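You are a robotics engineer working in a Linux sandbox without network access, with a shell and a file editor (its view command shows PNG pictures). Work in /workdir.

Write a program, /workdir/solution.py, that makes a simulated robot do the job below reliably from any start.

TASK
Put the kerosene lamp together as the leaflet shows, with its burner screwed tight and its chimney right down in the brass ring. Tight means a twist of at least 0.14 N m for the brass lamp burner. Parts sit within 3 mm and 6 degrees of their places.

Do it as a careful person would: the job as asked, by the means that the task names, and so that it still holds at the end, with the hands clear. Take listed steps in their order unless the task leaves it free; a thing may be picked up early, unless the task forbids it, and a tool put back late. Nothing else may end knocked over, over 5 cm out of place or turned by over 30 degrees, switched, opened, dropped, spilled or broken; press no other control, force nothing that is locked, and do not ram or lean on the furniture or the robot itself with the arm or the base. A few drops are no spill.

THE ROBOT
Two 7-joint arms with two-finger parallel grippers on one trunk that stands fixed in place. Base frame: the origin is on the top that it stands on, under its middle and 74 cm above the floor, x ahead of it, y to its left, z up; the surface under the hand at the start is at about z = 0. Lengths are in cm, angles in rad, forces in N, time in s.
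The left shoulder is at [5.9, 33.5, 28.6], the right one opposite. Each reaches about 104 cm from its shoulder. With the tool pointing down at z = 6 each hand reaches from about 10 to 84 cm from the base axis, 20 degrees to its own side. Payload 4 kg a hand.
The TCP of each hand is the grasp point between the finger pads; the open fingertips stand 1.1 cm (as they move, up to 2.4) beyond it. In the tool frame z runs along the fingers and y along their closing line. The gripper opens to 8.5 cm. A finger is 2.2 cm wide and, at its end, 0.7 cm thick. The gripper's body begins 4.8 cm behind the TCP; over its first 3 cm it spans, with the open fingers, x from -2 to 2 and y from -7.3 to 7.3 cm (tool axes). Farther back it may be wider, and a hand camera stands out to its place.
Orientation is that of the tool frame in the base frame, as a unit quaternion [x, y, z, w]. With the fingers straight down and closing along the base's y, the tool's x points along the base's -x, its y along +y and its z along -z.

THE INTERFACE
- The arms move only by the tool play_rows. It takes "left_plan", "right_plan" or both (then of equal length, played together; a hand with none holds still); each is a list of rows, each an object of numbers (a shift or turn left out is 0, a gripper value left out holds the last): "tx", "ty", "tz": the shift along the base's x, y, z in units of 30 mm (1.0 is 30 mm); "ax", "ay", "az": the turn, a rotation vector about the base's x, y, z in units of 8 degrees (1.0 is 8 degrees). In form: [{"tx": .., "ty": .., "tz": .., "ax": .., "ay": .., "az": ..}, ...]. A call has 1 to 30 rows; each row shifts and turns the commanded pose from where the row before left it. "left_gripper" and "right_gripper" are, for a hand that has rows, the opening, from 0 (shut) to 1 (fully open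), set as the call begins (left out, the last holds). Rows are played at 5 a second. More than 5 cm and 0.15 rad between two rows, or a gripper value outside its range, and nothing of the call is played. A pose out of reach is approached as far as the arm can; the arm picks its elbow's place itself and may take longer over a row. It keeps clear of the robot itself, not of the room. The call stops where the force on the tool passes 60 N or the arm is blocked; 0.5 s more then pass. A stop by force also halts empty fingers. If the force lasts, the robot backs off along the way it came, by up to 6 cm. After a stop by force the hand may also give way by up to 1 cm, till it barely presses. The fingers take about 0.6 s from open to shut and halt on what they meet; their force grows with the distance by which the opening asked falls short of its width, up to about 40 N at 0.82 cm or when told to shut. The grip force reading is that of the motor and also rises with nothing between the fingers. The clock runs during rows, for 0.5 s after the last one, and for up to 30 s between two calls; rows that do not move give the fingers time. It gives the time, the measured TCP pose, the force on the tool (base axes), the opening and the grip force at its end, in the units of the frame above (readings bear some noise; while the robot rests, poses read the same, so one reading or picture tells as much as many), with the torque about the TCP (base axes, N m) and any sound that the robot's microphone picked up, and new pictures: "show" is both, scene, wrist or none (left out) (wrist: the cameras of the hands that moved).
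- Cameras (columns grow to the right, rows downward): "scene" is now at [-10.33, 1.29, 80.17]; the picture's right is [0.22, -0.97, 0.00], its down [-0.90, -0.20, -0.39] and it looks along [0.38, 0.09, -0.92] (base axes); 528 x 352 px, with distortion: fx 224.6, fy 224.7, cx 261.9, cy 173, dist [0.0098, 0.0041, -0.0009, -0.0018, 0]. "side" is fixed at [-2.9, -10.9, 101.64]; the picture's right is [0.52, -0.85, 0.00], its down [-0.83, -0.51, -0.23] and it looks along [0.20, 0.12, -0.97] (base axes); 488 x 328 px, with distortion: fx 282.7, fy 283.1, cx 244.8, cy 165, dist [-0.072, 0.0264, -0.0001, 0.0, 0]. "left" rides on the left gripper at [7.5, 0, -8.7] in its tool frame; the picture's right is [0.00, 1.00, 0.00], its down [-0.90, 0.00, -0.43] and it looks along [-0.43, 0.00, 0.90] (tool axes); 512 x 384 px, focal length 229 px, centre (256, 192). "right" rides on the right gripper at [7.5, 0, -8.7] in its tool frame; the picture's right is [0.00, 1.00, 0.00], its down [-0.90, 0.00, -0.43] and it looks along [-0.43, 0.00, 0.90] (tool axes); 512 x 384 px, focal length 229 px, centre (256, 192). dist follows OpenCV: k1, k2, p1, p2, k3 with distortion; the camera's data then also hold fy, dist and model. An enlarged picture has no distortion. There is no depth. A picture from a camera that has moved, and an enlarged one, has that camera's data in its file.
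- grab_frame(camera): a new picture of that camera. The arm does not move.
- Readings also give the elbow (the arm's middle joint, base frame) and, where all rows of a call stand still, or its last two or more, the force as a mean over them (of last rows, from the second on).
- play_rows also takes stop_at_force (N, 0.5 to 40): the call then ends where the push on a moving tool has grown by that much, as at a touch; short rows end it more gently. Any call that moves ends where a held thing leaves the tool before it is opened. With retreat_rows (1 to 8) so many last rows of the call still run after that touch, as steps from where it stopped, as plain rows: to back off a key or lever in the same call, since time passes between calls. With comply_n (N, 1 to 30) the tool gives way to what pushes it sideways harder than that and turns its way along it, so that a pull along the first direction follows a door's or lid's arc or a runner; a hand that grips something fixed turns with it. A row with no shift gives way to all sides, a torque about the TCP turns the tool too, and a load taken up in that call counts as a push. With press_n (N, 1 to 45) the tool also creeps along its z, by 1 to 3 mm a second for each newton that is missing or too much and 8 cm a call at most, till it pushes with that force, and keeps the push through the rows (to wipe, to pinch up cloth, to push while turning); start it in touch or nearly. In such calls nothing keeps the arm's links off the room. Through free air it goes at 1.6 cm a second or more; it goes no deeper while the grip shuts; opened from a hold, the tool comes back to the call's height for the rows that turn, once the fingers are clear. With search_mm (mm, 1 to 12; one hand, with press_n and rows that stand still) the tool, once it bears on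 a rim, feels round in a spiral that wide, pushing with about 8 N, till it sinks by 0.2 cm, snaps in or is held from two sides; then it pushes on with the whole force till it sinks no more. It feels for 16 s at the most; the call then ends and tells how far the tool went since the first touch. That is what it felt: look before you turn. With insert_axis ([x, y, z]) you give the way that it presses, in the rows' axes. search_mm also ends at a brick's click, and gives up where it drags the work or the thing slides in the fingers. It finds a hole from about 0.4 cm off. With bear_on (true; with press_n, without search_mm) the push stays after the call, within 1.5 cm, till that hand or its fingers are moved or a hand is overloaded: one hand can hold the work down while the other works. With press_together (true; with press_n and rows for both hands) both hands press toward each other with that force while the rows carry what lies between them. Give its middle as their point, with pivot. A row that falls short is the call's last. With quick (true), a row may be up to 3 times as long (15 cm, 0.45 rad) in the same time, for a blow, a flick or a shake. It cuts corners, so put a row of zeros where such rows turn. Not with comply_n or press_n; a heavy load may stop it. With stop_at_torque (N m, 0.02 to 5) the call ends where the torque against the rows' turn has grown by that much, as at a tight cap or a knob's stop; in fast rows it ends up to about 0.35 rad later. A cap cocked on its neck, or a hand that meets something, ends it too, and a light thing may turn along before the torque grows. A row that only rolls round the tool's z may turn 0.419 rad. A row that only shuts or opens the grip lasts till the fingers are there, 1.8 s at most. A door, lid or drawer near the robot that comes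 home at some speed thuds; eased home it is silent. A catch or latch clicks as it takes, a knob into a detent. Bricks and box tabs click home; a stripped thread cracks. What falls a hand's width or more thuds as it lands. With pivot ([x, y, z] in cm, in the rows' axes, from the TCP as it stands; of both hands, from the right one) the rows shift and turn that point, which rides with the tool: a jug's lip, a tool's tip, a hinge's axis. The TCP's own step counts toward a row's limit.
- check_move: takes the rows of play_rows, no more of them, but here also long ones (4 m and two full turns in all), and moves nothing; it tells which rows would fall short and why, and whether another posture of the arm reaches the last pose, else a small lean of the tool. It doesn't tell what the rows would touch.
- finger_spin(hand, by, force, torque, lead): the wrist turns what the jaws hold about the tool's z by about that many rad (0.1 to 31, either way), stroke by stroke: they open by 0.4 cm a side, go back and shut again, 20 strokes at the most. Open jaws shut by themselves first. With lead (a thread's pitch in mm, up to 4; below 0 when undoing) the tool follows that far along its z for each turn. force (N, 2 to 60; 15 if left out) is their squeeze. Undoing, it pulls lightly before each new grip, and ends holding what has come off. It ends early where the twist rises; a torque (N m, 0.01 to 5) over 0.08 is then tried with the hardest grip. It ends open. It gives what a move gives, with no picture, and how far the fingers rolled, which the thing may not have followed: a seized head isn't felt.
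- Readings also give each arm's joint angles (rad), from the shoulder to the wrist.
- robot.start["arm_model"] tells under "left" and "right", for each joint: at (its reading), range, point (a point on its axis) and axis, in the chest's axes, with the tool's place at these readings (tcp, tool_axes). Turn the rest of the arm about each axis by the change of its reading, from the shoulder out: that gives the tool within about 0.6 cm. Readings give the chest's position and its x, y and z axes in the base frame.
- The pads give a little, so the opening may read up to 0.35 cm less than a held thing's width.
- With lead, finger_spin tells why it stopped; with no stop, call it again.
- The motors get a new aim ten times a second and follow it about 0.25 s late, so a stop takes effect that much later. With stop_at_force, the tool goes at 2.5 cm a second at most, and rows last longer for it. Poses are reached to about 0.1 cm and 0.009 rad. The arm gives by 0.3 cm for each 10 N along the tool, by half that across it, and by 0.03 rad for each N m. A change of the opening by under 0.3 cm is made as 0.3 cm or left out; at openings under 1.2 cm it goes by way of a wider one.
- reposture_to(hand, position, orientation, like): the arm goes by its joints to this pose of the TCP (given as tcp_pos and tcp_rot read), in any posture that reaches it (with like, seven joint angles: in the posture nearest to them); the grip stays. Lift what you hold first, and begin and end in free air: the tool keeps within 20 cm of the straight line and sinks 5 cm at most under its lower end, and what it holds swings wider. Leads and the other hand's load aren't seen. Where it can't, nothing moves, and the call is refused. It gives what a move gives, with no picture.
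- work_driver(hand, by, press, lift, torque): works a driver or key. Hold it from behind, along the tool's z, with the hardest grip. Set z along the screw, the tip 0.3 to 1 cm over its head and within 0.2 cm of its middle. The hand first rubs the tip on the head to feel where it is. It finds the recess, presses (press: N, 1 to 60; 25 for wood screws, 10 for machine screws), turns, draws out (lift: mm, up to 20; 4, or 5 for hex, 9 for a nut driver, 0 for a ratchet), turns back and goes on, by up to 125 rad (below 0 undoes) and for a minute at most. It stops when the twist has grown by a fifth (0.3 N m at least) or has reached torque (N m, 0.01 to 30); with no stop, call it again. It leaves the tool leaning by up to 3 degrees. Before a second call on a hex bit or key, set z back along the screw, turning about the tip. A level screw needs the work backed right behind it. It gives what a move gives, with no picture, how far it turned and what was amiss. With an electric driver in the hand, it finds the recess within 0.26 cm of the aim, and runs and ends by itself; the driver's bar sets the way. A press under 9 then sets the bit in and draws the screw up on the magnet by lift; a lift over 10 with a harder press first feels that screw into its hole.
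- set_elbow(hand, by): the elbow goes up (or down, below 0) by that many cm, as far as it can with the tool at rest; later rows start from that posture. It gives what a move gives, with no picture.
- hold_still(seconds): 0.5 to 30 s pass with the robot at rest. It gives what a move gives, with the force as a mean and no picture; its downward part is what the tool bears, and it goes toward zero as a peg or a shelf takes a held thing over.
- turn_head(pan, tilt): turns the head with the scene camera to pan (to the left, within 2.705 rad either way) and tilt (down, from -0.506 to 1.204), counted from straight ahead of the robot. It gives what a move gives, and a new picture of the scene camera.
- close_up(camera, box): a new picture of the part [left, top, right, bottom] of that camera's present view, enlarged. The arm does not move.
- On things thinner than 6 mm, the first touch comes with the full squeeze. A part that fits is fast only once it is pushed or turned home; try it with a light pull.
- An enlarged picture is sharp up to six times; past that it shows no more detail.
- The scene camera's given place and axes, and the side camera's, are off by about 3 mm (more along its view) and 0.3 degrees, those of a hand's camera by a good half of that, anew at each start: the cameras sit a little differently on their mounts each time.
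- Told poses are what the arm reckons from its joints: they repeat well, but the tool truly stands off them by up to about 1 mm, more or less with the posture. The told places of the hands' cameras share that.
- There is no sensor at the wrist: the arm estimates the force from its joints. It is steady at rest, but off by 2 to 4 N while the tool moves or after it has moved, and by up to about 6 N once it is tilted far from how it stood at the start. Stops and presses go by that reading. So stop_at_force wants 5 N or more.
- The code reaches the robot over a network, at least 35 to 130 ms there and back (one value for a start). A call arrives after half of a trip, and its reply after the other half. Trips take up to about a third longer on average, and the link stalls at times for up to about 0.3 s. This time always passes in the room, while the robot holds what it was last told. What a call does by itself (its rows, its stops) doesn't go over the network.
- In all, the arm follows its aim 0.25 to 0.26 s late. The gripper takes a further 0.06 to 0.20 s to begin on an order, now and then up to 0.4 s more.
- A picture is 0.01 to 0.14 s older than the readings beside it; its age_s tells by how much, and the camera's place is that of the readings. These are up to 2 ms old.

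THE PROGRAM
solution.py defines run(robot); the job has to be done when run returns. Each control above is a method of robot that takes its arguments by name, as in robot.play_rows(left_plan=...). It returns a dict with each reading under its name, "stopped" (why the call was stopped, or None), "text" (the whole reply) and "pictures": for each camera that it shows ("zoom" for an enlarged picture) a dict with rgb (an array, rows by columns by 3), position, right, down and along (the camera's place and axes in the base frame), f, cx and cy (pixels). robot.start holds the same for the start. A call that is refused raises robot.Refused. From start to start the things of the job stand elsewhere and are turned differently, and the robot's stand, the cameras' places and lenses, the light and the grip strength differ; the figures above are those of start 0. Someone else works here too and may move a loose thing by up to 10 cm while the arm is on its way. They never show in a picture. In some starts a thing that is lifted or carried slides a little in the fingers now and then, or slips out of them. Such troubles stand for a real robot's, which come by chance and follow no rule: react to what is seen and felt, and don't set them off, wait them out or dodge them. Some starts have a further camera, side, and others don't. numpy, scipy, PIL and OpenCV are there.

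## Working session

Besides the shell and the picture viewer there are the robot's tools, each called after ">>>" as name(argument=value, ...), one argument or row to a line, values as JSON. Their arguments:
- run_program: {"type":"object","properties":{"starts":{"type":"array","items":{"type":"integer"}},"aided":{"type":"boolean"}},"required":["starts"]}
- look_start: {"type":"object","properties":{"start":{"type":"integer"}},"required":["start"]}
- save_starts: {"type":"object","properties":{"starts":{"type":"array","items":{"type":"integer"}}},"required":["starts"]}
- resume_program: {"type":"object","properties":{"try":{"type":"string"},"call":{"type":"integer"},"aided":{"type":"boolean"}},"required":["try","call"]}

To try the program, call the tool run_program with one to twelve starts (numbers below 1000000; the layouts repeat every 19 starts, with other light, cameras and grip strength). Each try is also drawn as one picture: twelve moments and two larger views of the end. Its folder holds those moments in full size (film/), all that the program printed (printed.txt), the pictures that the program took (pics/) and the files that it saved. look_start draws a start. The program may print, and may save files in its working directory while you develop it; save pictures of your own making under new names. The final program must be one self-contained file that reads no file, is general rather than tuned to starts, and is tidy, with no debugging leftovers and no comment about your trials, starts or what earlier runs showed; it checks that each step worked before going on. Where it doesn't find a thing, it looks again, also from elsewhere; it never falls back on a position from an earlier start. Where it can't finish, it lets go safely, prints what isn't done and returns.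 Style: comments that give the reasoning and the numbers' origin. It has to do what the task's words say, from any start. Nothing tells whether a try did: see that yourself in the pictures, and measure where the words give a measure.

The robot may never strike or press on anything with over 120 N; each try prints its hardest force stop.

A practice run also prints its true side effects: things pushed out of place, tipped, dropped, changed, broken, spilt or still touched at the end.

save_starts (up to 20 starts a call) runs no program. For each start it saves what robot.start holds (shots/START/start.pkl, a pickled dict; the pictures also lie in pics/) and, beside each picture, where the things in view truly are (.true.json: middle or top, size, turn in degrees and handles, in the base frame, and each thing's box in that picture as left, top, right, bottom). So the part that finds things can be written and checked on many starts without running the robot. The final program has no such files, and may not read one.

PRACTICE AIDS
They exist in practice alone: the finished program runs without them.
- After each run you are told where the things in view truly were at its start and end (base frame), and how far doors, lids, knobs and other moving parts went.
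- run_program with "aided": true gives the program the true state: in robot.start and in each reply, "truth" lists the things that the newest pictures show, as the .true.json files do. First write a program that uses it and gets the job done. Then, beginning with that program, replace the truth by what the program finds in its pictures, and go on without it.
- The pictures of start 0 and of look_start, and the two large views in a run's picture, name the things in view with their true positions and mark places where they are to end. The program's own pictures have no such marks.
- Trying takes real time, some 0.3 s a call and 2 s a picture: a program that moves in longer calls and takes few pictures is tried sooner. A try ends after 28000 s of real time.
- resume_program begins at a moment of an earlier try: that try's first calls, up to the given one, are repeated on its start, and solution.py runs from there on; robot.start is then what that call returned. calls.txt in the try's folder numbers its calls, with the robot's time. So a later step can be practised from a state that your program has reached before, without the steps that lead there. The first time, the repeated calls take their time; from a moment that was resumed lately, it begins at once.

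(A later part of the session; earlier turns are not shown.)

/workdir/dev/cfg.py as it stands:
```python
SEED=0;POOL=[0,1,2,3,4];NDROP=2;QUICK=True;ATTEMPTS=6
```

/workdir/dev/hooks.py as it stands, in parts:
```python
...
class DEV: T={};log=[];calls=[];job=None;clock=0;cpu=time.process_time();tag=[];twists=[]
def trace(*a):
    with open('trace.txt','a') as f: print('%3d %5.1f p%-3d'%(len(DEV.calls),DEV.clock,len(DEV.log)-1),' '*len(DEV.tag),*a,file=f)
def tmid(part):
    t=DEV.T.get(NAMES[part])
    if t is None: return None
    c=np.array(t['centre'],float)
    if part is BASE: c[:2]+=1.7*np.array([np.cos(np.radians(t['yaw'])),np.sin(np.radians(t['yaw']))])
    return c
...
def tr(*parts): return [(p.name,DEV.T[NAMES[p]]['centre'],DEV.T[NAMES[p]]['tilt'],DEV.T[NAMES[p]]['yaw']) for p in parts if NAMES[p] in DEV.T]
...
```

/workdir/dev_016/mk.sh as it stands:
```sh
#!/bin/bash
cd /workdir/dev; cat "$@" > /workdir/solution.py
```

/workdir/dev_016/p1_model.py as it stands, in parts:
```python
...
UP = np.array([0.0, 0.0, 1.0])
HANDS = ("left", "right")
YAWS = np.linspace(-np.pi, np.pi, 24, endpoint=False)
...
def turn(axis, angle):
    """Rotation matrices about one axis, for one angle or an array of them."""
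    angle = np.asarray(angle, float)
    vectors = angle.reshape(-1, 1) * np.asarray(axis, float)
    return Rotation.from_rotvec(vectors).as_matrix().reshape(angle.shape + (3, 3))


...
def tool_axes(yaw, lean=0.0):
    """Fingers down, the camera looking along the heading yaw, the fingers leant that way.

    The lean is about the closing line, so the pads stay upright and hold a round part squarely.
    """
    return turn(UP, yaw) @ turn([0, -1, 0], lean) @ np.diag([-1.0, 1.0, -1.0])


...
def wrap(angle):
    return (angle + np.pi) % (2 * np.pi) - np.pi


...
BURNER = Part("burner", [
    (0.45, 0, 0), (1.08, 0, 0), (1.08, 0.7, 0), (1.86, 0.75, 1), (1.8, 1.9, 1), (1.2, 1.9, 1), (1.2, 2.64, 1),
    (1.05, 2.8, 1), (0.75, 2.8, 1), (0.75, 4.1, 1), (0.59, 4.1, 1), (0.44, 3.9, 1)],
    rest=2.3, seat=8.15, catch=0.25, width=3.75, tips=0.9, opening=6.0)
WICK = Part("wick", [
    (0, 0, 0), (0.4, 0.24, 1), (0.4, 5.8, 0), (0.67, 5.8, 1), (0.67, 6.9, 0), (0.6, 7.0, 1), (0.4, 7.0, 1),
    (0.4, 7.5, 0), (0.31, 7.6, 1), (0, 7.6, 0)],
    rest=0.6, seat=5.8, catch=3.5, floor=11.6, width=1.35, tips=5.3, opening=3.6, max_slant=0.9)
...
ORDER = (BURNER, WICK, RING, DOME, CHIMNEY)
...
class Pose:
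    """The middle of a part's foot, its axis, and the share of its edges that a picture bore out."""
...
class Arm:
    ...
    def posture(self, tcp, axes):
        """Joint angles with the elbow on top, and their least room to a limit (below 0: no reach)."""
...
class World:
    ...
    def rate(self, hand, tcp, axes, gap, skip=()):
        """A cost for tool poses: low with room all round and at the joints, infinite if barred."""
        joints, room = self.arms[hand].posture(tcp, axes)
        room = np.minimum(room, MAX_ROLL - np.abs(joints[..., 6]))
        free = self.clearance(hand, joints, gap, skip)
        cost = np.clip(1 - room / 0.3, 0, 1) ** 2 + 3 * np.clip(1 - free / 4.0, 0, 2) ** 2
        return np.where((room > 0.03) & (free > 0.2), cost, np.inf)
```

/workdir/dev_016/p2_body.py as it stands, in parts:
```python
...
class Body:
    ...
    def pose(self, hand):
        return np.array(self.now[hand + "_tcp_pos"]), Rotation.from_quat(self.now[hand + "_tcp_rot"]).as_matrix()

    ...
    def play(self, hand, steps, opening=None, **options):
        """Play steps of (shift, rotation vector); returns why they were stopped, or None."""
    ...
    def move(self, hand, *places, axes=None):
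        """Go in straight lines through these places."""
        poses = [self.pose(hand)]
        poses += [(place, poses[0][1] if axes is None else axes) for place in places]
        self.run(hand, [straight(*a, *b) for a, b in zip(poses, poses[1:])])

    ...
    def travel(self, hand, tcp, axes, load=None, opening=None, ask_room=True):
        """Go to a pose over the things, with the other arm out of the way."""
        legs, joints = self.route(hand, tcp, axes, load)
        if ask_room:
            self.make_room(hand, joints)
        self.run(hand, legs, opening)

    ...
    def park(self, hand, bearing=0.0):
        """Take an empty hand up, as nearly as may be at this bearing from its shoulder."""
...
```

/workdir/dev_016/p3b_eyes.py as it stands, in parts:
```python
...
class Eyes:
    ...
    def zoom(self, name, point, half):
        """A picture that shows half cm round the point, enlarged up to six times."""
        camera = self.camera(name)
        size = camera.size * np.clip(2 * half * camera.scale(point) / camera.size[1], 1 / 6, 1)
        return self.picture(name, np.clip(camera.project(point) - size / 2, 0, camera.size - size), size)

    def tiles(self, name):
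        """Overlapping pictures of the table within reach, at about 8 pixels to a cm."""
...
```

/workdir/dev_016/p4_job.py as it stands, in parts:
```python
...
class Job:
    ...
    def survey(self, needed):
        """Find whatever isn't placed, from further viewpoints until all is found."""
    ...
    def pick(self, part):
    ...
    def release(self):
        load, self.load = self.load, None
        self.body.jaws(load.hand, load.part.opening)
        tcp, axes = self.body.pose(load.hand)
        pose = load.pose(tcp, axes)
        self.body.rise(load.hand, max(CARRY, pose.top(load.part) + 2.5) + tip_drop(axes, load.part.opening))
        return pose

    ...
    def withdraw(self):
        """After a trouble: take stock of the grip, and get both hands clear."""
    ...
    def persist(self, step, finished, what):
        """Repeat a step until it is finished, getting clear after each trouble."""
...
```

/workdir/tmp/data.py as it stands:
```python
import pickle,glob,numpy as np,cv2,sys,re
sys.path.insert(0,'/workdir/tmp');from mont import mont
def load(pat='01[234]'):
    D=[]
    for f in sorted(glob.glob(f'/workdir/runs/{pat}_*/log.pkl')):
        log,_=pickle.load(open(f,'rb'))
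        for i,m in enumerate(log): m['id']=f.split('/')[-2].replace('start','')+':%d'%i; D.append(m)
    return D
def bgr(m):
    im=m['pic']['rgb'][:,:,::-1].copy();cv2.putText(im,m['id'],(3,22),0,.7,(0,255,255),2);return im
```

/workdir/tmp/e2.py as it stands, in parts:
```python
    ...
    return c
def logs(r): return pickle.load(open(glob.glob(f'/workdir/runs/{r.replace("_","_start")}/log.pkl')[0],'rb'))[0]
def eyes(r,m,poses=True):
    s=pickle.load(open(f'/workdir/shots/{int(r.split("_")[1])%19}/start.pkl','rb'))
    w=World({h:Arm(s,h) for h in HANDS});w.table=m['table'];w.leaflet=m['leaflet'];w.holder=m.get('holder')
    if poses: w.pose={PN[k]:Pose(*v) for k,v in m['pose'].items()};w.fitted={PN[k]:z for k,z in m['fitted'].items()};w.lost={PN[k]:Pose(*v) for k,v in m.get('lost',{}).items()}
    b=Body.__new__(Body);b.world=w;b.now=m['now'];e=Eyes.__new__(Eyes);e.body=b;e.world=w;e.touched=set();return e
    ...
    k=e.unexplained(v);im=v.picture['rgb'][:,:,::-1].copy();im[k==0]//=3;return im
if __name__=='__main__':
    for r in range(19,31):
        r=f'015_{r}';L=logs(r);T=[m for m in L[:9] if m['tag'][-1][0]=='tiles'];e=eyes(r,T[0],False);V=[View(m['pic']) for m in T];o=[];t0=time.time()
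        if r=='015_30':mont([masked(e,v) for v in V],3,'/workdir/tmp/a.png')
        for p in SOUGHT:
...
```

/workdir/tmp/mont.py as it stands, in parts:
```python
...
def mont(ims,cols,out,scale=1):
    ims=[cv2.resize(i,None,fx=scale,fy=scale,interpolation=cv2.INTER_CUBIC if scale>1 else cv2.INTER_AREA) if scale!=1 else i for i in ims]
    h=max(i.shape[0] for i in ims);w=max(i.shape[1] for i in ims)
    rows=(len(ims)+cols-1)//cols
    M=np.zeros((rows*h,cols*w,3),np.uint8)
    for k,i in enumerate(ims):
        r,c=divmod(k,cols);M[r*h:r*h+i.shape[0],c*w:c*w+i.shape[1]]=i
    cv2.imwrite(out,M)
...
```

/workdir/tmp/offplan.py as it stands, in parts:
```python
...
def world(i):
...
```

```bash
cd /workdir && for s in 1 2; do echo "=== $s"; grep -A24 "DROP wick" runs/017_start$s/trace.txt | grep -v "withdraw\|stopped" | cut -c1-190 | head -18; done; for s in 2 4 6; do echo "=== $s"; grep -A40 "DROP dome" runs/017_start$s/trace.txt | grep -v "withdraw\|stopped" | cut -c1-190 | head -26; done
```

```text
=== 1
 38  45.5 p21   DROP wick at [18.05 21.47 15.41]
 42  49.7 p21    park ('right', np.float64(-0.0))
 45  57.5 p22    examine -> scene wick 0.51 foot [11.06 20.7   2.7 ] tilt 78.1 ERR [ 0.93 -0.11  0.89] ttilt 128 guess 0.00
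 57  57.5 p34    tiles -> ('scene', 12)
 58  57.5 p35    examine -> scene wick 0.56 foot [17.29 22.46  0.44] tilt 87.5 ERR [-0.22  0.26 -1.99] ttilt 128 guess 0.60
 59  57.5 p36    examine -> scene wick 0.53 foot [14.26 21.46  2.7 ] tilt 78.8 ERR [0.63 3.79 0.84] ttilt 128 guess 0.54
 60  57.5 p37    examine -> scene wick 0.55 foot [17.27 22.48  0.37] tilt 86.6 ERR [-0.23  0.26 -2.01] ttilt 128 guess 0.42
 61  57.5 p38    examine -> scene wick 0.36 foot [17.45 27.04  0.74] tilt 3.6 ERR [3.71 5.42 1.94] ttilt 128 guess 0.41
 62  57.5 p39    examine -> right wick 0.35 foot [14.25 18.58  3.7 ] tilt 91.4 ERR [2.03 0.64 1.01] ttilt 128 guess 0.00
 68  57.5 p45    tiles -> ('right', 6)
 69  57.5 p46    examine -> right wick 0.31 foot [21.73 20.07  0.33] tilt 86.1 ERR [ 8.5   2.42 -2.01] ttilt 128 guess 0.45
 70  57.5 p47    examine -> right wick 0.32 foot [22.13 14.57  3.29] tilt 85.8 ERR [ 8.9  -3.09  0.97] ttilt 128 guess 0.45
 71  57.5 p48    examine -> right wick 0.41 foot [13.94 27.2   0.21] tilt 85.6 ERR [-1.14  2.24 -2.1 ] ttilt 128 guess 0.44
 71  57.5 p48    park ('left', np.float64(0.0))
 73  73.2 p49    examine -> scene wick 0.50 foot [11.04 20.59  3.23] tilt 87.1 ERR [ 0.97 -0.09  0.82] ttilt 128 guess 0.00
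 85  73.2 p61    tiles -> ('scene', 12)
 86  73.2 p62    examine -> scene wick 0.56 foot [17.3  22.46  0.46] tilt 87.6 ERR [-0.21  0.26 -1.99] ttilt 128 guess 0.60
 87  73.2 p63    examine -> scene wick 0.52 foot [14.27 21.47  2.7 ] tilt 78.5 ERR [0.62 3.79 0.85] ttilt 128 guess 0.54
=== 2
 30  38.0 p15   DROP wick at [23.77 22.12 15.52]
 34  42.0 p15    park ('left', np.float64(0.0))
 36  45.2 p16    examine -> scene wick 0.65 foot [22.89 21.63 -0.03] tilt 0.6 ERR [ 0.33  0.35 -0.03] ttilt 0 guess 0.00
 42  45.2 p22    tiles -> ('scene', 6)
 43  45.2 p23    examine -> scene wick 0.34 foot [27.71 37.64  0.65] tilt 91.5 ERR [ 3.87 19.93 -3.25] ttilt 0 guess 0.40
 44  45.2 p24    examine -> scene wick 0.32 foot [27.7  38.99 -0.11] tilt 80.9 ERR [ 3.5  21.08 -3.31] ttilt 0 guess 0.40
 45  45.2 p25    examine -> scene wick 0.32 foot [30.08 39.6   4.33] tilt 97.8 ERR [ 8.8  14.77  0.01] ttilt 0 guess 0.40
 46  45.2 p26    examine -> scene wick 0.39 foot [25.46 38.    3.95] tilt 96.0 ERR [ 4.36 13.23 -0.25] ttilt 0 guess 0.38
 46  45.2 p26     TROUBLE in picking no hand can get at the wick
 46  45.2 p26     TROUBLE in picking no hand can get at the wick
 46  45.2 p26     TROUBLE in picking no hand can get at the wick
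 46  45.2 p26     TROUBLE in picking no hand can get at the wick
 46  45.2 p26     TROUBLE in picking no hand can get at the wick
 46  45.2 p26    picking -> ('dome', 'left', 'yaw -2.62 lean 0.09', True)
 48  54.5 p27     examine -> left dome 0.62 foot [36.39 51.27 -0.02] tilt 0.0 ERR [ 0.19 -0.03 -0.02] ttilt 0 guess 0.71
 50  56.2 p28     examine -> left dome 0.65 foot [36.28 51.21  0.02] tilt 0.0 ERR [ 0.08 -0.09  0.02] ttilt 0 guess 0.62
 53  61.1 p28    DROP dome at [36.17 51.26  9.4 ]
=== 2
 53  61.1 p28    DROP dome at [36.17 51.26  9.4 ]
 57  66.0 p28    park ('left', np.float64(0.0))
 59  68.5 p29    examine -> scene dome 0.20 foot [38.51 55.68  1.58] tilt 89.1 ERR [-2.85  1.78  0.01] ttilt 180 guess 0.00
 65  68.5 p35    tiles -> ('scene', 6)
 66  68.5 p36    examine -> scene dome 0.65 foot [41.75 52.82  3.24] tilt 179.7 ERR [0.35 0.52 0.04] ttilt 180 guess 0.65
 67  68.5 p37    examine -> scene dome 0.65 foot [41.63 52.71  3.39] tilt 180.0 ERR [0.23 0.41 0.19] ttilt 180 guess 0.57
 68  68.5 p38    examine -> scene dome 0.50 foot [ -6.61 -54.46   1.53] tilt 87.7 ERR [ -46.41 -106.74   -0.01] ttilt 180 guess 0.52
 69  68.5 p39    examine -> scene dome 0.31 foot [31.38 35.99  1.79] tilt 94.9 ERR [ -9.23 -17.69   0.05] ttilt 180 guess 0.51
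 69  68.5 p39    picking -> ('dome', 'left', 'yaw -2.09 lean 0.68', False)
 71  76.7 p40     examine -> left dome 0.73 foot [41.56 52.28  3.19] tilt 179.5 ERR [ 0.16 -0.01 -0.01] ttilt 180 guess 0.65
 73  78.7 p41     examine -> left dome 0.74 foot [41.47 52.22  3.16] tilt 179.5 ERR [ 0.07 -0.07 -0.04] ttilt 180 guess 0.73
 76  85.2 p41   pick -> ('gap', 3.16)
 76  85.2 p41   set_aside 
 77  85.2 p42    held -> dome 0.66 foot [41.55 52.18 18.65] tilt 179.5 ERR [ 0.05 -0.11 -0.05] ttilt 180 off [ 0.09 -0.06 -0.07] gap 3.16
 77  85.2 p42    putting_down -> (array([48.75, 64.07,  2.51]), 'yaw 2.36 lean -1.20', 'slant -2.46')
 80  93.2 p43    held -> dome 0.58 foot [48.62 63.94 17.08] tilt 72.3 ERR [-0.   -0.14  0.06] ttilt 73 off [ 0.01 -0.02  0.09] gap 3.16
 82  98.3 p43    release ('tcp', array([48.74, 64.09,  2.51]), 'foot', array([48.68, 63.99,  1.61]), 'F', [1.0, -2.2, 5.1])
 84 101.4 p43   set_aside -> [('dome', [49.6, 61.7, 1.5], 99, -138.0), ('wick', [22.6, 21.3, 3.8], 0, -89.0)]
 84 101.4 p43    park ('left', np.float64(0.0))
 87 108.9 p44    examine -> scene dome 0.46 foot [48.66 62.93  1.33] tilt 91.8 ERR [ 0.2   0.1  -0.22] ttilt 99 guess 0.00
 93 108.9 p50    tiles -> ('scene', 6)
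 94 108.9 p51    examine -> scene dome 0.51 foot [48.73 63.04  1.21] tilt 92.5 ERR [ 0.25  0.2  -0.36] ttilt 99 guess 0.52
 95 108.9 p52    examine -> scene dome 0.53 foot [16.95 73.45  1.46] tilt 85.2 ERR [-34.09  12.43   0.09] ttilt 99 guess 0.52
 96 108.9 p53    examine -> scene dome 0.50 foot [ -6.61 -54.4    1.6 ] tilt 87.8 ERR [ -54.61 -116.08    0.16] ttilt 99 guess 0.52
 97 108.9 p54    examine -> scene dome 0.59 foot [42.01 -6.57  1.56] tilt 91.9 ERR [ -7.47 -66.67   0.01] ttilt 99 guess 0.50
 97 108.9 p54     TROUBLE in picking no hand can get at the dome
=== 4
 46  63.8 p25   DROP dome at [39.8  36.74 15.45]
 50  69.3 p25    park ('left', np.float64(0.0))
 53  77.8 p26    examine -> scene dome 0.23 foot [41.61 39.12  1.93] tilt 100.4 ERR [ -3.12 -10.55   0.04] ttilt 99 guess 0.00
 59  77.8 p32    tiles -> ('scene', 6)
 60  77.8 p33    examine -> scene dome 0.39 foot [45.94 49.23  1.55] tilt 96.3 ERR [ 0.09 -0.46 -0.23] ttilt 99 guess 0.54
 61  77.8 p34    examine -> scene dome 0.53 foot [16.88 72.34  1.54] tilt 86.3 ERR [-29.87  24.8    0.04] ttilt 99 guess 0.54
 62  77.8 p35    examine -> scene dome 0.45 foot [20.45 26.3   4.94] tilt 98.5 ERR [-26.23 -21.14   3.11] ttilt 99 guess 0.50
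 63  77.8 p36    examine -> scene dome 0.35 foot [21.66 29.05  4.61] tilt 94.6 ERR [-24.87 -18.12   2.88] ttilt 99 guess 0.49
 64  77.8 p37    examine -> left dome 0.42 foot [41.03 34.57  1.51] tilt 84.1 ERR [ -5.86 -13.59   0.07] ttilt 99 guess 0.00
 70  77.8 p43    tiles -> ('left', 6)
 71  77.8 p44    examine -> left dome 0.53 foot [14.12 14.76  1.88] tilt 89.8 ERR [-31.94 -32.03   0.29] ttilt 99 guess 0.59
 72  77.8 p45    examine -> left dome 0.52 foot [14.25 51.21  1.95] tilt 90.1 ERR [-31.8    1.59   0.35] ttilt 99 guess 0.58
 73  77.8 p46    examine -> left dome 0.54 foot [-2.62 49.29  1.61] tilt 90.1 ERR [-48.4   -0.44   0.01] ttilt 99 guess 0.57
 74  77.8 p47    examine -> left dome 0.52 foot [14.12 14.75  1.83] tilt 89.8 ERR [-31.93 -32.04   0.24] ttilt 99 guess 0.56
 74  77.8 p47    park ('right', np.float64(-0.0))
 76  88.6 p48    examine -> scene dome 0.24 foot [41.66 39.13  1.94] tilt 100.3 ERR [ -3.06 -10.53   0.06] ttilt 99 guess 0.00
 82  88.6 p54    tiles -> ('scene', 6)
 83  88.6 p55    examine -> scene dome 0.39 foot [45.96 49.23  1.53] tilt 96.2 ERR [ 0.1  -0.46 -0.24] ttilt 99 guess 0.55
 84  88.6 p56    examine -> scene dome 0.54 foot [16.86 72.38  1.53] tilt 86.4 ERR [-29.9   24.83   0.03] ttilt 99 guess 0.54
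 85  88.6 p57    examine -> scene dome 0.46 foot [21.17 27.59  1.84] tilt 98.2 ERR [-25.52 -19.86   0.01] ttilt 99 guess 0.50
 86  88.6 p58    examine -> scene dome 0.41 foot [47.57 37.06  1.5 ] tilt 83.3 ERR [ 1.65 -9.67  0.09] ttilt 99 guess 0.48
 90  88.6 p62    tiles -> ('right', 4)
 91  88.6 p63    examine -> right dome 0.52 foot [ -1.9  -57.43   1.6 ] tilt 89.8 ERR [ -47.9  -104.19    0.01] ttilt 99 guess 0.48
 92  88.6 p64    examine -> right dome 0.51 foot [44.63  0.6   1.86] tilt 87.4 ERR [ -2.27 -47.68   0.33] ttilt 99 guess 0.46
 93  88.6 p65    examine -> right dome 0.45 foot [44.34  5.58  1.88] tilt 85.4 ERR [ -2.55 -42.73   0.41] ttilt 99 guess 0.45
 94  88.6 p66    examine -> right dome 0.37 foot [17.41 27.26  1.56] tilt 89.6 ERR [-26.47 -20.2   -0.03] ttilt 99 guess 0.43
=== 6
 55  78.9 p29    DROP dome at [26.39 21.9  14.76]
 59  83.8 p29    park ('right', np.float64(-0.0))
 61  90.3 p30    examine -> scene dome 0.21 foot [24.77 24.45  1.6 ] tilt 88.3 ERR [-2.23 12.71  0.05] ttilt 99 guess 0.00
 67  90.3 p36    tiles -> ('scene', 6)
 68  90.3 p37    examine -> scene dome 0.39 foot [28.63 10.62  1.55] tilt 90.0 ERR [-0.39  0.47 -0.05] ttilt 99 guess 0.55
 69  90.3 p38    examine -> scene dome 0.53 foot [ 68.94 -11.68   1.61] tilt 87.2 ERR [ 40.19 -24.97   0.08] ttilt 99 guess 0.52
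 70  90.3 p39    examine -> scene dome 0.44 foot [ 7.75 54.41  1.48] tilt 81.5 ERR [-19.28  42.52   0.12] ttilt 99 guess 0.51
 71  90.3 p40    examine -> scene dome 0.39 foot [  8.16 -57.41   1.65] tilt 93.5 ERR [-18.96 -68.51  -0.05] ttilt 99 guess 0.50
 72  90.3 p41    examine -> right dome 0.13 foot [26.84 23.38  1.62] tilt 90.5 ERR [-3.   12.7   0.01] ttilt 99 guess 0.00
 76  90.3 p45    tiles -> ('right', 4)
 77  90.3 p46    examine -> right dome 0.53 foot [ 14.23 -15.4    2.04] tilt 89.8 ERR [-15.11 -28.52   0.45] ttilt 99 guess 0.58
 78  90.3 p47    examine -> right dome 0.48 foot [ 12.49 -48.35   2.05] tilt 89.5 ERR [-15.37 -61.47   0.46] ttilt 99 guess 0.58
 79  90.3 p48    examine -> right dome 0.53 foot [ 14.29 -51.01   2.04] tilt 90.2 ERR [-15.05 -61.29   0.43] ttilt 99 guess 0.57
 80  90.3 p49    examine -> right dome 0.53 foot [ 14.11 -15.33   2.02] tilt 89.8 ERR [-15.22 -28.46   0.42] ttilt 99 guess 0.54
 80  90.3 p49    park ('left', np.float64(0.0))
 82 101.7 p50    examine -> scene dome 0.18 foot [23.72 23.8   1.61] tilt 87.4 ERR [-3.34 12.52  0.08] ttilt 99 guess 0.00
 88 101.7 p56    tiles -> ('scene', 6)
 89 101.7 p57    examine -> scene dome 0.46 foot [28.43 10.56  1.8 ] tilt 90.3 ERR [-0.6   0.4   0.19] ttilt 99 guess 0.55
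 90 101.7 p58    examine -> scene dome 0.55 foot [ 71.97 -11.98   1.67] tilt 87.1 ERR [ 43.22 -25.27   0.16] ttilt 99 guess 0.52
 91 101.7 p59    examine -> scene dome 0.46 foot [ 8.81 57.34  1.59] tilt 90.2 ERR [-18.27  45.13  -0.01] ttilt 99 guess 0.50
 92 101.7 p60    examine -> scene dome 0.38 foot [  8.06 -57.2    1.56] tilt 86.9 ERR [-22.02 -69.49   0.05] ttilt 99 guess 0.50
 93 101.7 p61    examine -> left dome 0.14 foot [25.14 18.88  1.57] tilt 86.4 ERR [-5.05  7.32  0.07] ttilt 99 guess 0.00
 97 101.7 p65    tiles -> ('left', 4)
 98 101.7 p66    examine -> left dome 0.55 foot [-2.36 50.39  1.63] tilt 89.9 ERR [-31.47  37.17   0.04] ttilt 99 guess 0.56
 99 101.7 p67    examine -> left dome 0.54 foot [-1.58 15.31  1.61] tilt 90.0 ERR [-29.65   2.1    0.01] ttilt 99 guess 0.54
100 101.7 p68    examine -> left dome 0.54 foot [11.76 50.77  1.51] tilt 90.1 ERR [-16.15  40.51  -0.09] ttilt 99 guess 0.53
```

```bash
cd /workdir/tmp && cat > show.py <<'E'
import sys,pickle,glob
from data import *
C={}
def get(s):
    r,i=s.split(':')
    if r not in C: C[r]=pickle.load(open(glob.glob(f'/workdir/runs/{r.replace("_","_start")}/log.pkl')[0],'rb'))[0]
    m=C[r][int(i)];m['id']=s;return m
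if __name__=='__main__': mont([bgr(get(a)) for a in sys.argv[1:]],4,'/workdir/tmp/a.png',.75)
E
python show.py 017_4:33 017_6:37 017_2:44 017_2:43 017_1:35 017_10:35 017_10:47 017_10:50 017_7:27 017_9:29 017_2:16 017_6:17
```

```text
(no output)
```

View /workdir/tmp/a.png

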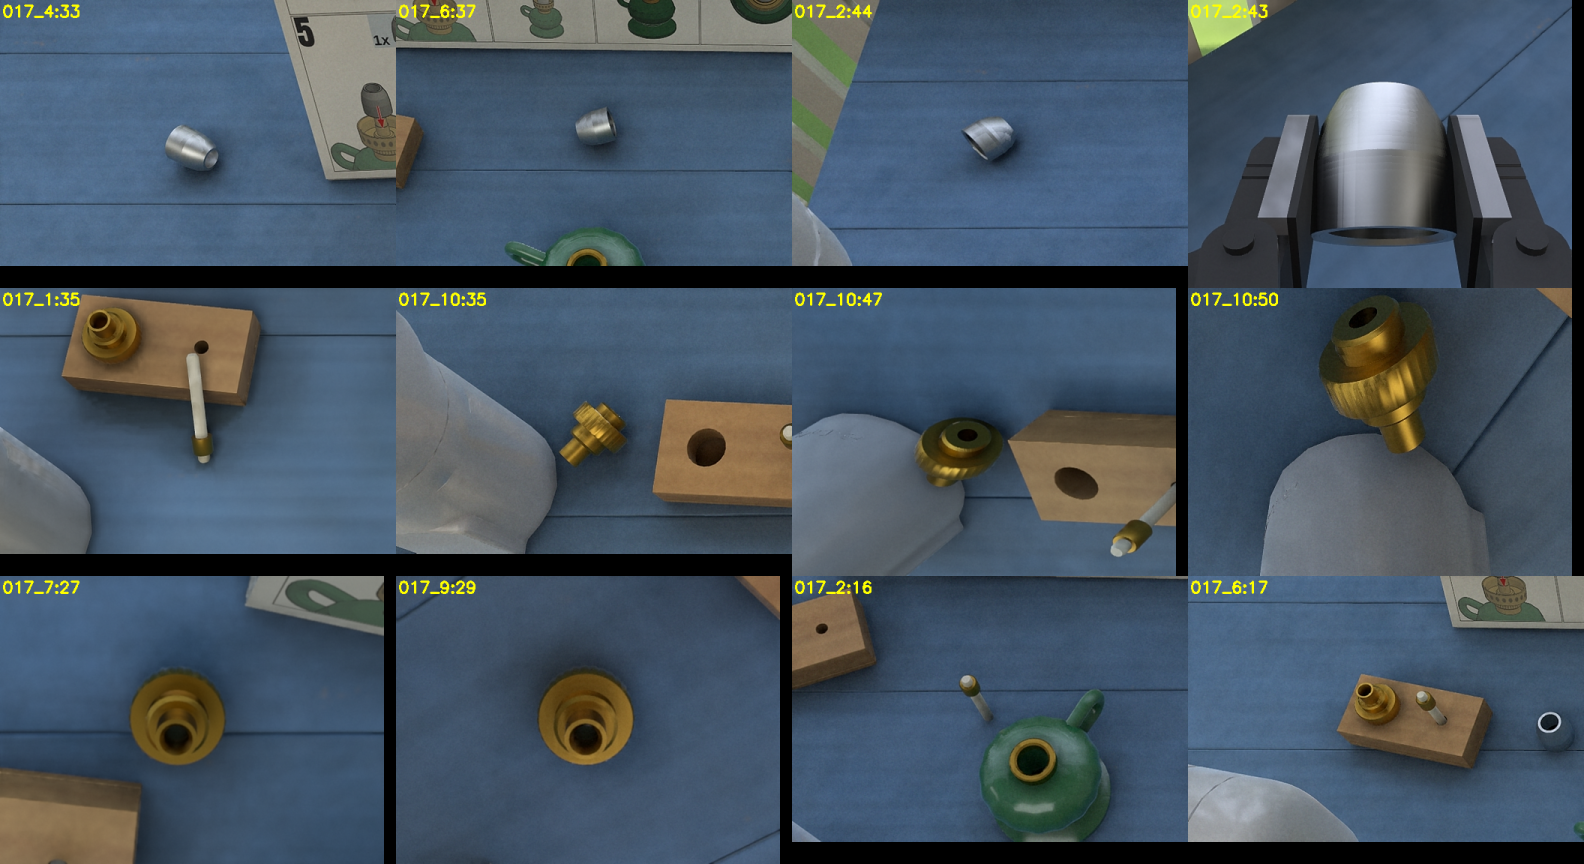

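```bash
cd /workdir/tmp && python - <<'E'
from show import *
m=get('017_1:35');print(m['truth']['lamp wick']);print(m['truth']['steel flame dome']);print(m['truth'].get('wooden parts holder'))
mont([bgr(get(a)) for a in '017_6:46 017_4:44 017_4:34 017_6:38 017_2:54 017_6:47 017_2:38 017_4:45'.split()],4,'/workdir/tmp/a.png',.75)
E
grep -A40 "DROP burner" ../runs/017_start5/trace.txt | grep -v "withdraw\|stopped" | cut -c1-190 | head -30; grep -A60 "DROP wick" ../runs/017_start3/trace.txt | grep -v "withdraw\|stopped" | cut -c1-190 | head -36
```

```text
{'name': 'lamp wick', 'centre': [13.8, 21.4, 2.6], 'size': [1.4, 1.4, 7.6], 'yaw': -103.0, 'tilt': 128, 'foot_top_z': [-0.5, 5.6]}
{'name': 'steel flame dome', 'centre': [25.0, -10.0, 1.6], 'size': [3.2, 3.2, 3.2], 'yaw': 116.0, 'tilt': 0, 'foot_top_z': [0.0, 3.2]}
{'name': 'wooden parts holder', 'centre': [18.3, 24.5, 1.5], 'size': [12.0, 6.0, 3.0], 'yaw': -96.0, 'tilt': 0, 'foot_top_z': [0.0, 3.0]}
 32  45.7 p15    DROP burner at [24.14 29.92 11.97]
 36  51.0 p15    park ('right', np.float64(-0.0))
 39  59.1 p16    examine -> scene burner 0.68 foot [25.06 30.37  2.31] tilt 0.2 ERR [ 0.96  0.27 -0.04] ttilt 0 guess 0.00
 45  59.1 p22    tiles -> ('scene', 6)
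 46  59.1 p23    examine -> scene burner 0.70 foot [24.9  30.23  2.73] tilt 0.7 ERR [0.79 0.11 0.38] ttilt 0 guess 0.71
 47  59.1 p24    examine -> scene burner 0.69 foot [25.04 30.35  2.36] tilt 0.3 ERR [0.94 0.24 0.01] ttilt 0 guess 0.60
 48  59.1 p25    examine -> scene burner 0.69 foot [25.03 30.33  2.4 ] tilt 0.4 ERR [0.92 0.23 0.05] ttilt 0 guess 0.55
 49  59.1 p26    examine -> scene burner 0.32 foot [23.14 22.68  2.07] tilt 111.3 ERR [-1.59 -9.22 -3.07] ttilt 0 guess 0.44
 49  59.1 p26    picking -> ('burner', 'right', 'yaw -2.62 lean 0.00', True)
 53  80.5 p27     examine -> right burner 0.68 foot [24.03 30.01  2.31] tilt 0.2 ERR [-0.08 -0.08 -0.04] ttilt 0 guess 0.70
 55  82.7 p28     examine -> right burner 0.74 foot [24.   30.01  2.32] tilt 0.1 ERR [-0.11 -0.09 -0.03] ttilt 0 guess 0.68
 58  88.8 p28   pick -> ('gap', 3.67)
 60  93.2 p29   held -> burner 0.78 foot [ 20.32 -13.96  15.42] tilt 0.1 ERR [-0.18 -0.06 -0.03] ttilt 0 off [-0.01  0.04 -0.01] gap 3.67
 60  93.2 p29   RESULT burner True 0.13497739657557856 [('burner', [20.5, -13.9, 17.5], 0, -107.0)]
 60  93.2 p29   set_aside 
 61  93.2 p30    held -> burner 0.77 foot [ 20.32 -13.95  15.43] tilt 0.2 ERR [-0.18 -0.04 -0.02] ttilt 0 off [0.   0.02 0.01] gap 3.67
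 61  93.2 p30    putting_down -> (array([15.04,  6.98,  3.23]), 'yaw -2.62 lean -0.00', 'slant -0.00')
 63  96.7 p31    held -> burner 0.78 foot [14.98  7.08 15.46] tilt 0.3 ERR [-0.11 -0.03  0.01] ttilt 0 off [ 0.01 -0.06 -0.01] gap 3.67
 65 101.3 p31    release ('tcp', array([15.09,  6.93,  3.21]), 'foot', array([15.04,  6.93, -0.03]), 'F', [0.4, -0.9, 1.9])
 67 104.5 p31   set_aside -> [('burner', [15.2, 7.0, 2.1], 0, -107.0)]
 67 104.5 p31    picking -> ('ring', 'left', 'yaw -0.52 lean 0.00', True)
 71 122.5 p32     examine -> left ring 0.86 foot [ 25.86 -28.51  -0.34] tilt 0.0 ERR [-0.04 -0.01 -0.39] ttilt 0 guess 0.82
 73 124.5 p33     examine -> left ring 0.83 foot [ 25.88 -28.51   0.01] tilt 0.0 ERR [-0.02 -0.01 -0.04] ttilt 0 guess 0.86
 76 130.1 p33    DROP ring at [ 25.77 -28.55  14.64]
 80 135.2 p33    park ('left', np.float64(0.0))
 84 146.9 p34    examine -> scene ring 0.84 foot [ 26.46 -28.35   0.03] tilt 0.6 ERR [ 0.65  0.05 -0.02] ttilt 0 guess 0.00
 84 146.9 p34    picking -> ('ring', 'left', 'yaw 0.79 lean 0.00', True)
 87 155.2 p35     examine -> left ring 0.84 foot [ 25.81 -28.35   0.  ] tilt 0.1 ERR [ 0.    0.05 -0.05] ttilt 0 guess 0.84
 89 157.1 p36     examine -> left ring 0.83 foot [ 25.82 -28.35   0.01] tilt 0.5 ERR [ 0.02  0.05 -0.04] ttilt 0 guess 0.84
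 92 162.9 p36   pick -> ('gap', 5.72)
 35  49.8 p17   DROP wick at [18.2  19.83 15.38]
 39  54.6 p17    park ('right', np.float64(-0.0))
 41  60.6 p18    examine -> scene wick 0.47 foot [13.6  14.26  0.46] tilt 91.2 ERR [ 1.1   0.81 -0.22] ttilt 87 guess 0.00
 47  60.6 p24    tiles -> ('scene', 6)
 48  60.6 p25    examine -> scene wick 0.54 foot [13.07 22.07  4.08] tilt 91.6 ERR [-2.63 10.37  3.37] ttilt 87 guess 0.53
 49  60.6 p26    examine -> scene wick 0.52 foot [13.36 18.12  3.21] tilt 82.0 ERR [-2.53  6.38  3.14] ttilt 87 guess 0.44
 50  60.6 p27    examine -> scene wick 0.33 foot [18.84 25.98  4.46] tilt 100.3 ERR [3.2  6.74 3.18] ttilt 87 guess 0.40
 51  60.6 p28    examine -> scene wick 0.34 foot [19.21 23.02  3.28] tilt 85.8 ERR [ 3.37 11.3   2.96] ttilt 87 guess 0.40
 52  60.6 p29    examine -> right wick 0.29 foot [19.32 22.06  0.23] tilt 83.0 ERR [-0.12  6.03  0.09] ttilt 87 guess 0.00
 56  60.6 p33    tiles -> ('right', 4)
 57  60.6 p34    examine -> right wick 0.29 foot [20.06 22.1   0.37] tilt 87.1 ERR [ 4.44 10.4  -0.04] ttilt 87 guess 0.46
 58  60.6 p35    examine -> right wick 0.29 foot [22.62 16.64  3.31] tilt 86.6 ERR [7.03 4.93 2.94] ttilt 87 guess 0.42
 59  60.6 p36    examine -> right wick 0.27 foot [12.   24.09  0.4 ] tilt 87.4 ERR [-3.61 12.39 -0.03] ttilt 87 guess 0.39
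 60  60.6 p37    examine -> right wick 0.26 foot [11.91 23.14  0.27] tilt 87.2 ERR [-3.69 11.43 -0.15] ttilt 87 guess 0.38
 60  60.6 p37    park ('left', np.float64(0.0))
 62  71.7 p38    examine -> scene wick 0.48 foot [13.61 14.27  0.43] tilt 91.0 ERR [ 1.11  0.81 -0.23] ttilt 87 guess 0.00
 68  71.7 p44    tiles -> ('scene', 6)
 69  71.7 p45    examine -> scene wick 0.55 foot [13.18 22.02  3.69] tilt 86.7 ERR [-2.61 10.32  3.3 ] ttilt 87 guess 0.53
 70  71.7 p46    examine -> scene wick 0.54 foot [13.36 18.12  3.23] tilt 82.0 ERR [-2.53  6.37  3.16] ttilt 87 guess 0.43
 71  71.7 p47    examine -> scene wick 0.33 foot [13.56 30.62  2.83] tilt 80.3 ERR [ 1.6  14.88  2.87] ttilt 87 guess 0.40
 72  71.7 p48    examine -> scene wick 0.31 foot [20.57 19.73 -0.16] tilt 80.0 ERR [ 4.6   7.96 -0.1 ] ttilt 87 guess 0.40
 73  71.7 p49    examine -> left wick 0.73 foot [19.02 17.75  0.3 ] tilt 89.6 ERR [ 0.11  0.23 -0.27] ttilt 87 guess 0.00
 73  71.7 p49    picking -> ('wick', 'right', 'yaw -2.58 lean 0.00', False)
 75  83.6 p50     examine -> right wick 0.76 foot [19.09 17.68  0.48] tilt 88.6 ERR [ 0.18  0.15 -0.03] ttilt 87 guess 0.73
 77  85.4 p51     examine -> right wick 0.78 foot [19.11 17.71  0.46] tilt 87.4 ERR [0.21 0.17 0.03] ttilt 87 guess 0.76
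 80  90.1 p51   pick -> ('gap', 1.36)
 80  90.1 p51   set_aside 
 81  90.1 p52    held -> wick 0.62 foot [19.22 17.65 16.18] tilt 87.9 ERR [0.28 0.18 0.12] ttilt 88 off [ 0.1  -0.05  0.11] gap 1.36
 81  90.1 p52    putting_down -> (array([ 57.38, -19.75,   2.5 ]), 'yaw -1.26 lean -0.03', 'slant 1.54')
 84 100.6 p53    held -> wick 0.62 foot [ 55.54 -13.67  16.13] tilt 90.1 ERR [-0.04  0.3   0.12] ttilt 90 off [0.01 0.01 0.06] gap 1.36
 86 105.3 p53    release ('tcp', array([ 57.43, -19.7 ,   2.53]), 'foot', array([ 55.6 , -13.61,   0.79]), 'F', [-0.6, 0.5, 0.3])
 88 108.6 p53   set_aside -> [('wick', [56.9, -17.5, 0.6], 87, 14.0)]
 88 108.6 p53    park ('right', np.float64(-0.0))
 90 113.8 p54    examine -> scene wick 0.62 foot [ 54.64 -13.53   0.61] tilt 88.9 ERR [-1.03  0.37  0.08] ttilt 87 guess 0.00
 96 113.8 p60    tiles -> ('scene', 6)
 97 113.8 p61    examine -> scene wick 0.53 foot [13.19 21.82  3.66] tilt 86.4 ERR [-43.81  43.12   3.3 ] ttilt 87 guess 0.53
```

View /workdir/tmp/a.png

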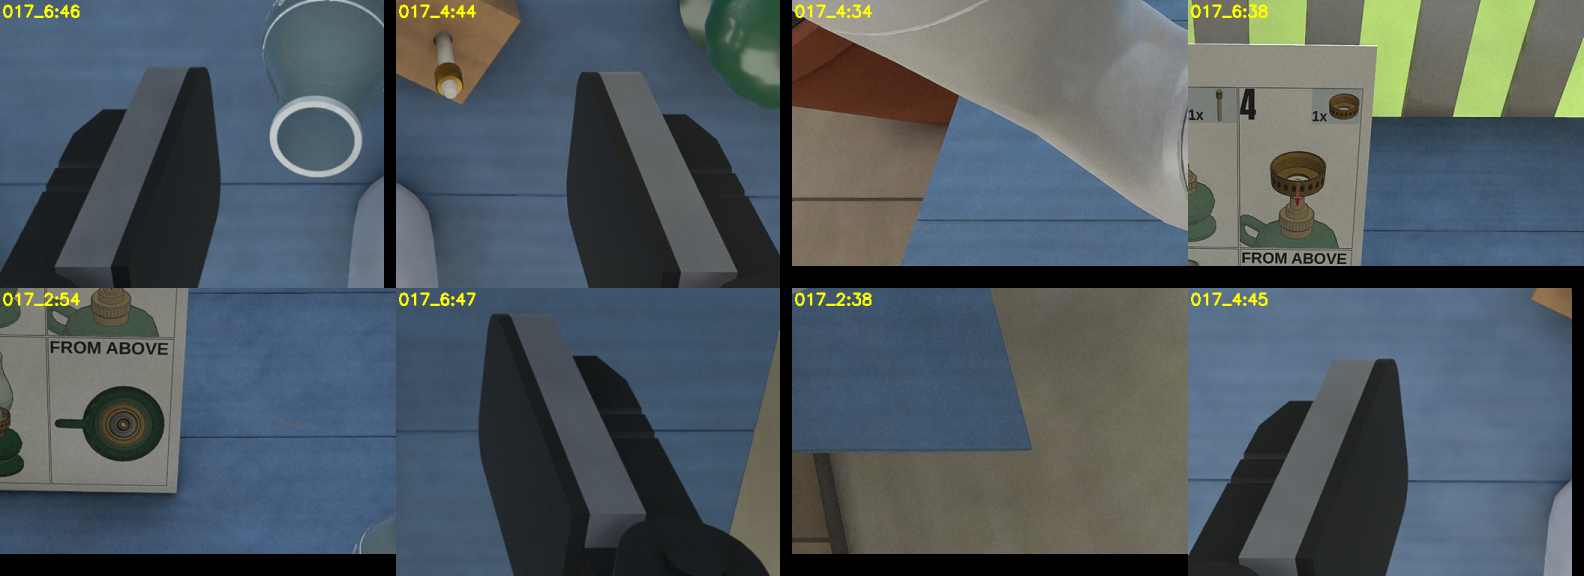

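```bash
cd /workdir && cat > dev/collect.py <<'E'

# ======== development only: drop every part and photograph it where it comes to rest
import zlib
def collect(self):
    robot=self.body.robot;body,world,eyes=self.body,self.world,self.eyes
    rng=np.random.default_rng(zlib.crc32(repr(robot.start['right_joint angles']+list(robot.start['pictures']['scene']['position'])).encode())+SEED)
    self.persist(self.prepare, lambda: self.world.leaflet is not None, "room")
    self.survey(ORDER)
    for part in [ORDER[i] for i in rng.permutation(5)]:
        try:
            self.tried=[];self.pick(part);hand=self.load.hand
            tcp,axes=body.pose(hand)
            near=part in (BURNER,WICK) and rng.random()<.6
            tilt=rng.uniform(0,.35) if near else rng.uniform(.2,.6)
            shift=np.r_[rng.normal(0,1.2 if near else 3,2),-3 if near else 0]
            body.move(hand,tcp+shift,axes=turn(axes[:,1],tilt*rng.choice([-1,1]))@axes)
            where=self.load.pose(*body.pose(hand)).foot*[1,1,0];v=np.r_[rng.normal(0,.2 if near else 1.0,2),0]
            body.play(hand,[(v,np.zeros(3))]*3,part.opening);self.load=None
            world.lost[part]=Pose(where,UP)
            self.withdraw();body.park(hand)
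            DEV.tag.append(('fallen',[part.name,hand]))
            for name in ('scene',hand): eyes.tiles(name)
            c=tmid(part);trace('FELL',tr(part),where)
            world.lost[part]=Pose(c-UP*part.height/2,UP);spot=np.r_[c[:2]+rng.normal(0,.5,2),1.5]
            used=None
            for k in range(2):
                ch=[]
                for h in (HANDS if used is None else (used[0],)):
                    A=tool_axes(YAWS);T=np.r_[spot[:2],19.0+(k==0)*3]-A[:,:,0]*4.0
                    cost=world.rate(h,T,A,8.5)+.3*(h!=hand)+.1*np.abs(world.arms[h].posture(T,A)[0][:,6])
                    if used: cost+=3*(np.abs(wrap(YAWS-used[1]))<1.0)
                    i=cost.argmin();ch.append((cost[i],h,T[i],A[i],YAWS[i]))
                cost,h,T,A,y=min(ch,key=lambda x:x[0])
                if not np.isfinite(cost): break
                used=(h,y);body.travel(h,T,A,opening=8.5);self.busy=h
                DEV.tag.append(('close',[]));eyes.zoom(h,spot,part.height/2+3.5);DEV.tag.pop()
            body.park(self.busy)
        except Trouble as e:
            print(part.name,e)
            with suppress(Trouble): self.withdraw()
            if self.load: self.release()
        finally: DEV.tag.clear()
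Job.do=collect
E
echo "SEED=0" > dev/cfg.py; dev/mk.sh p1_model.py p2_body.py p3a_fit.py p3b_eyes.py p4_job.py hooks.py cfg.py collect.py && python -c "import solution"
```

```text
(no output)
```

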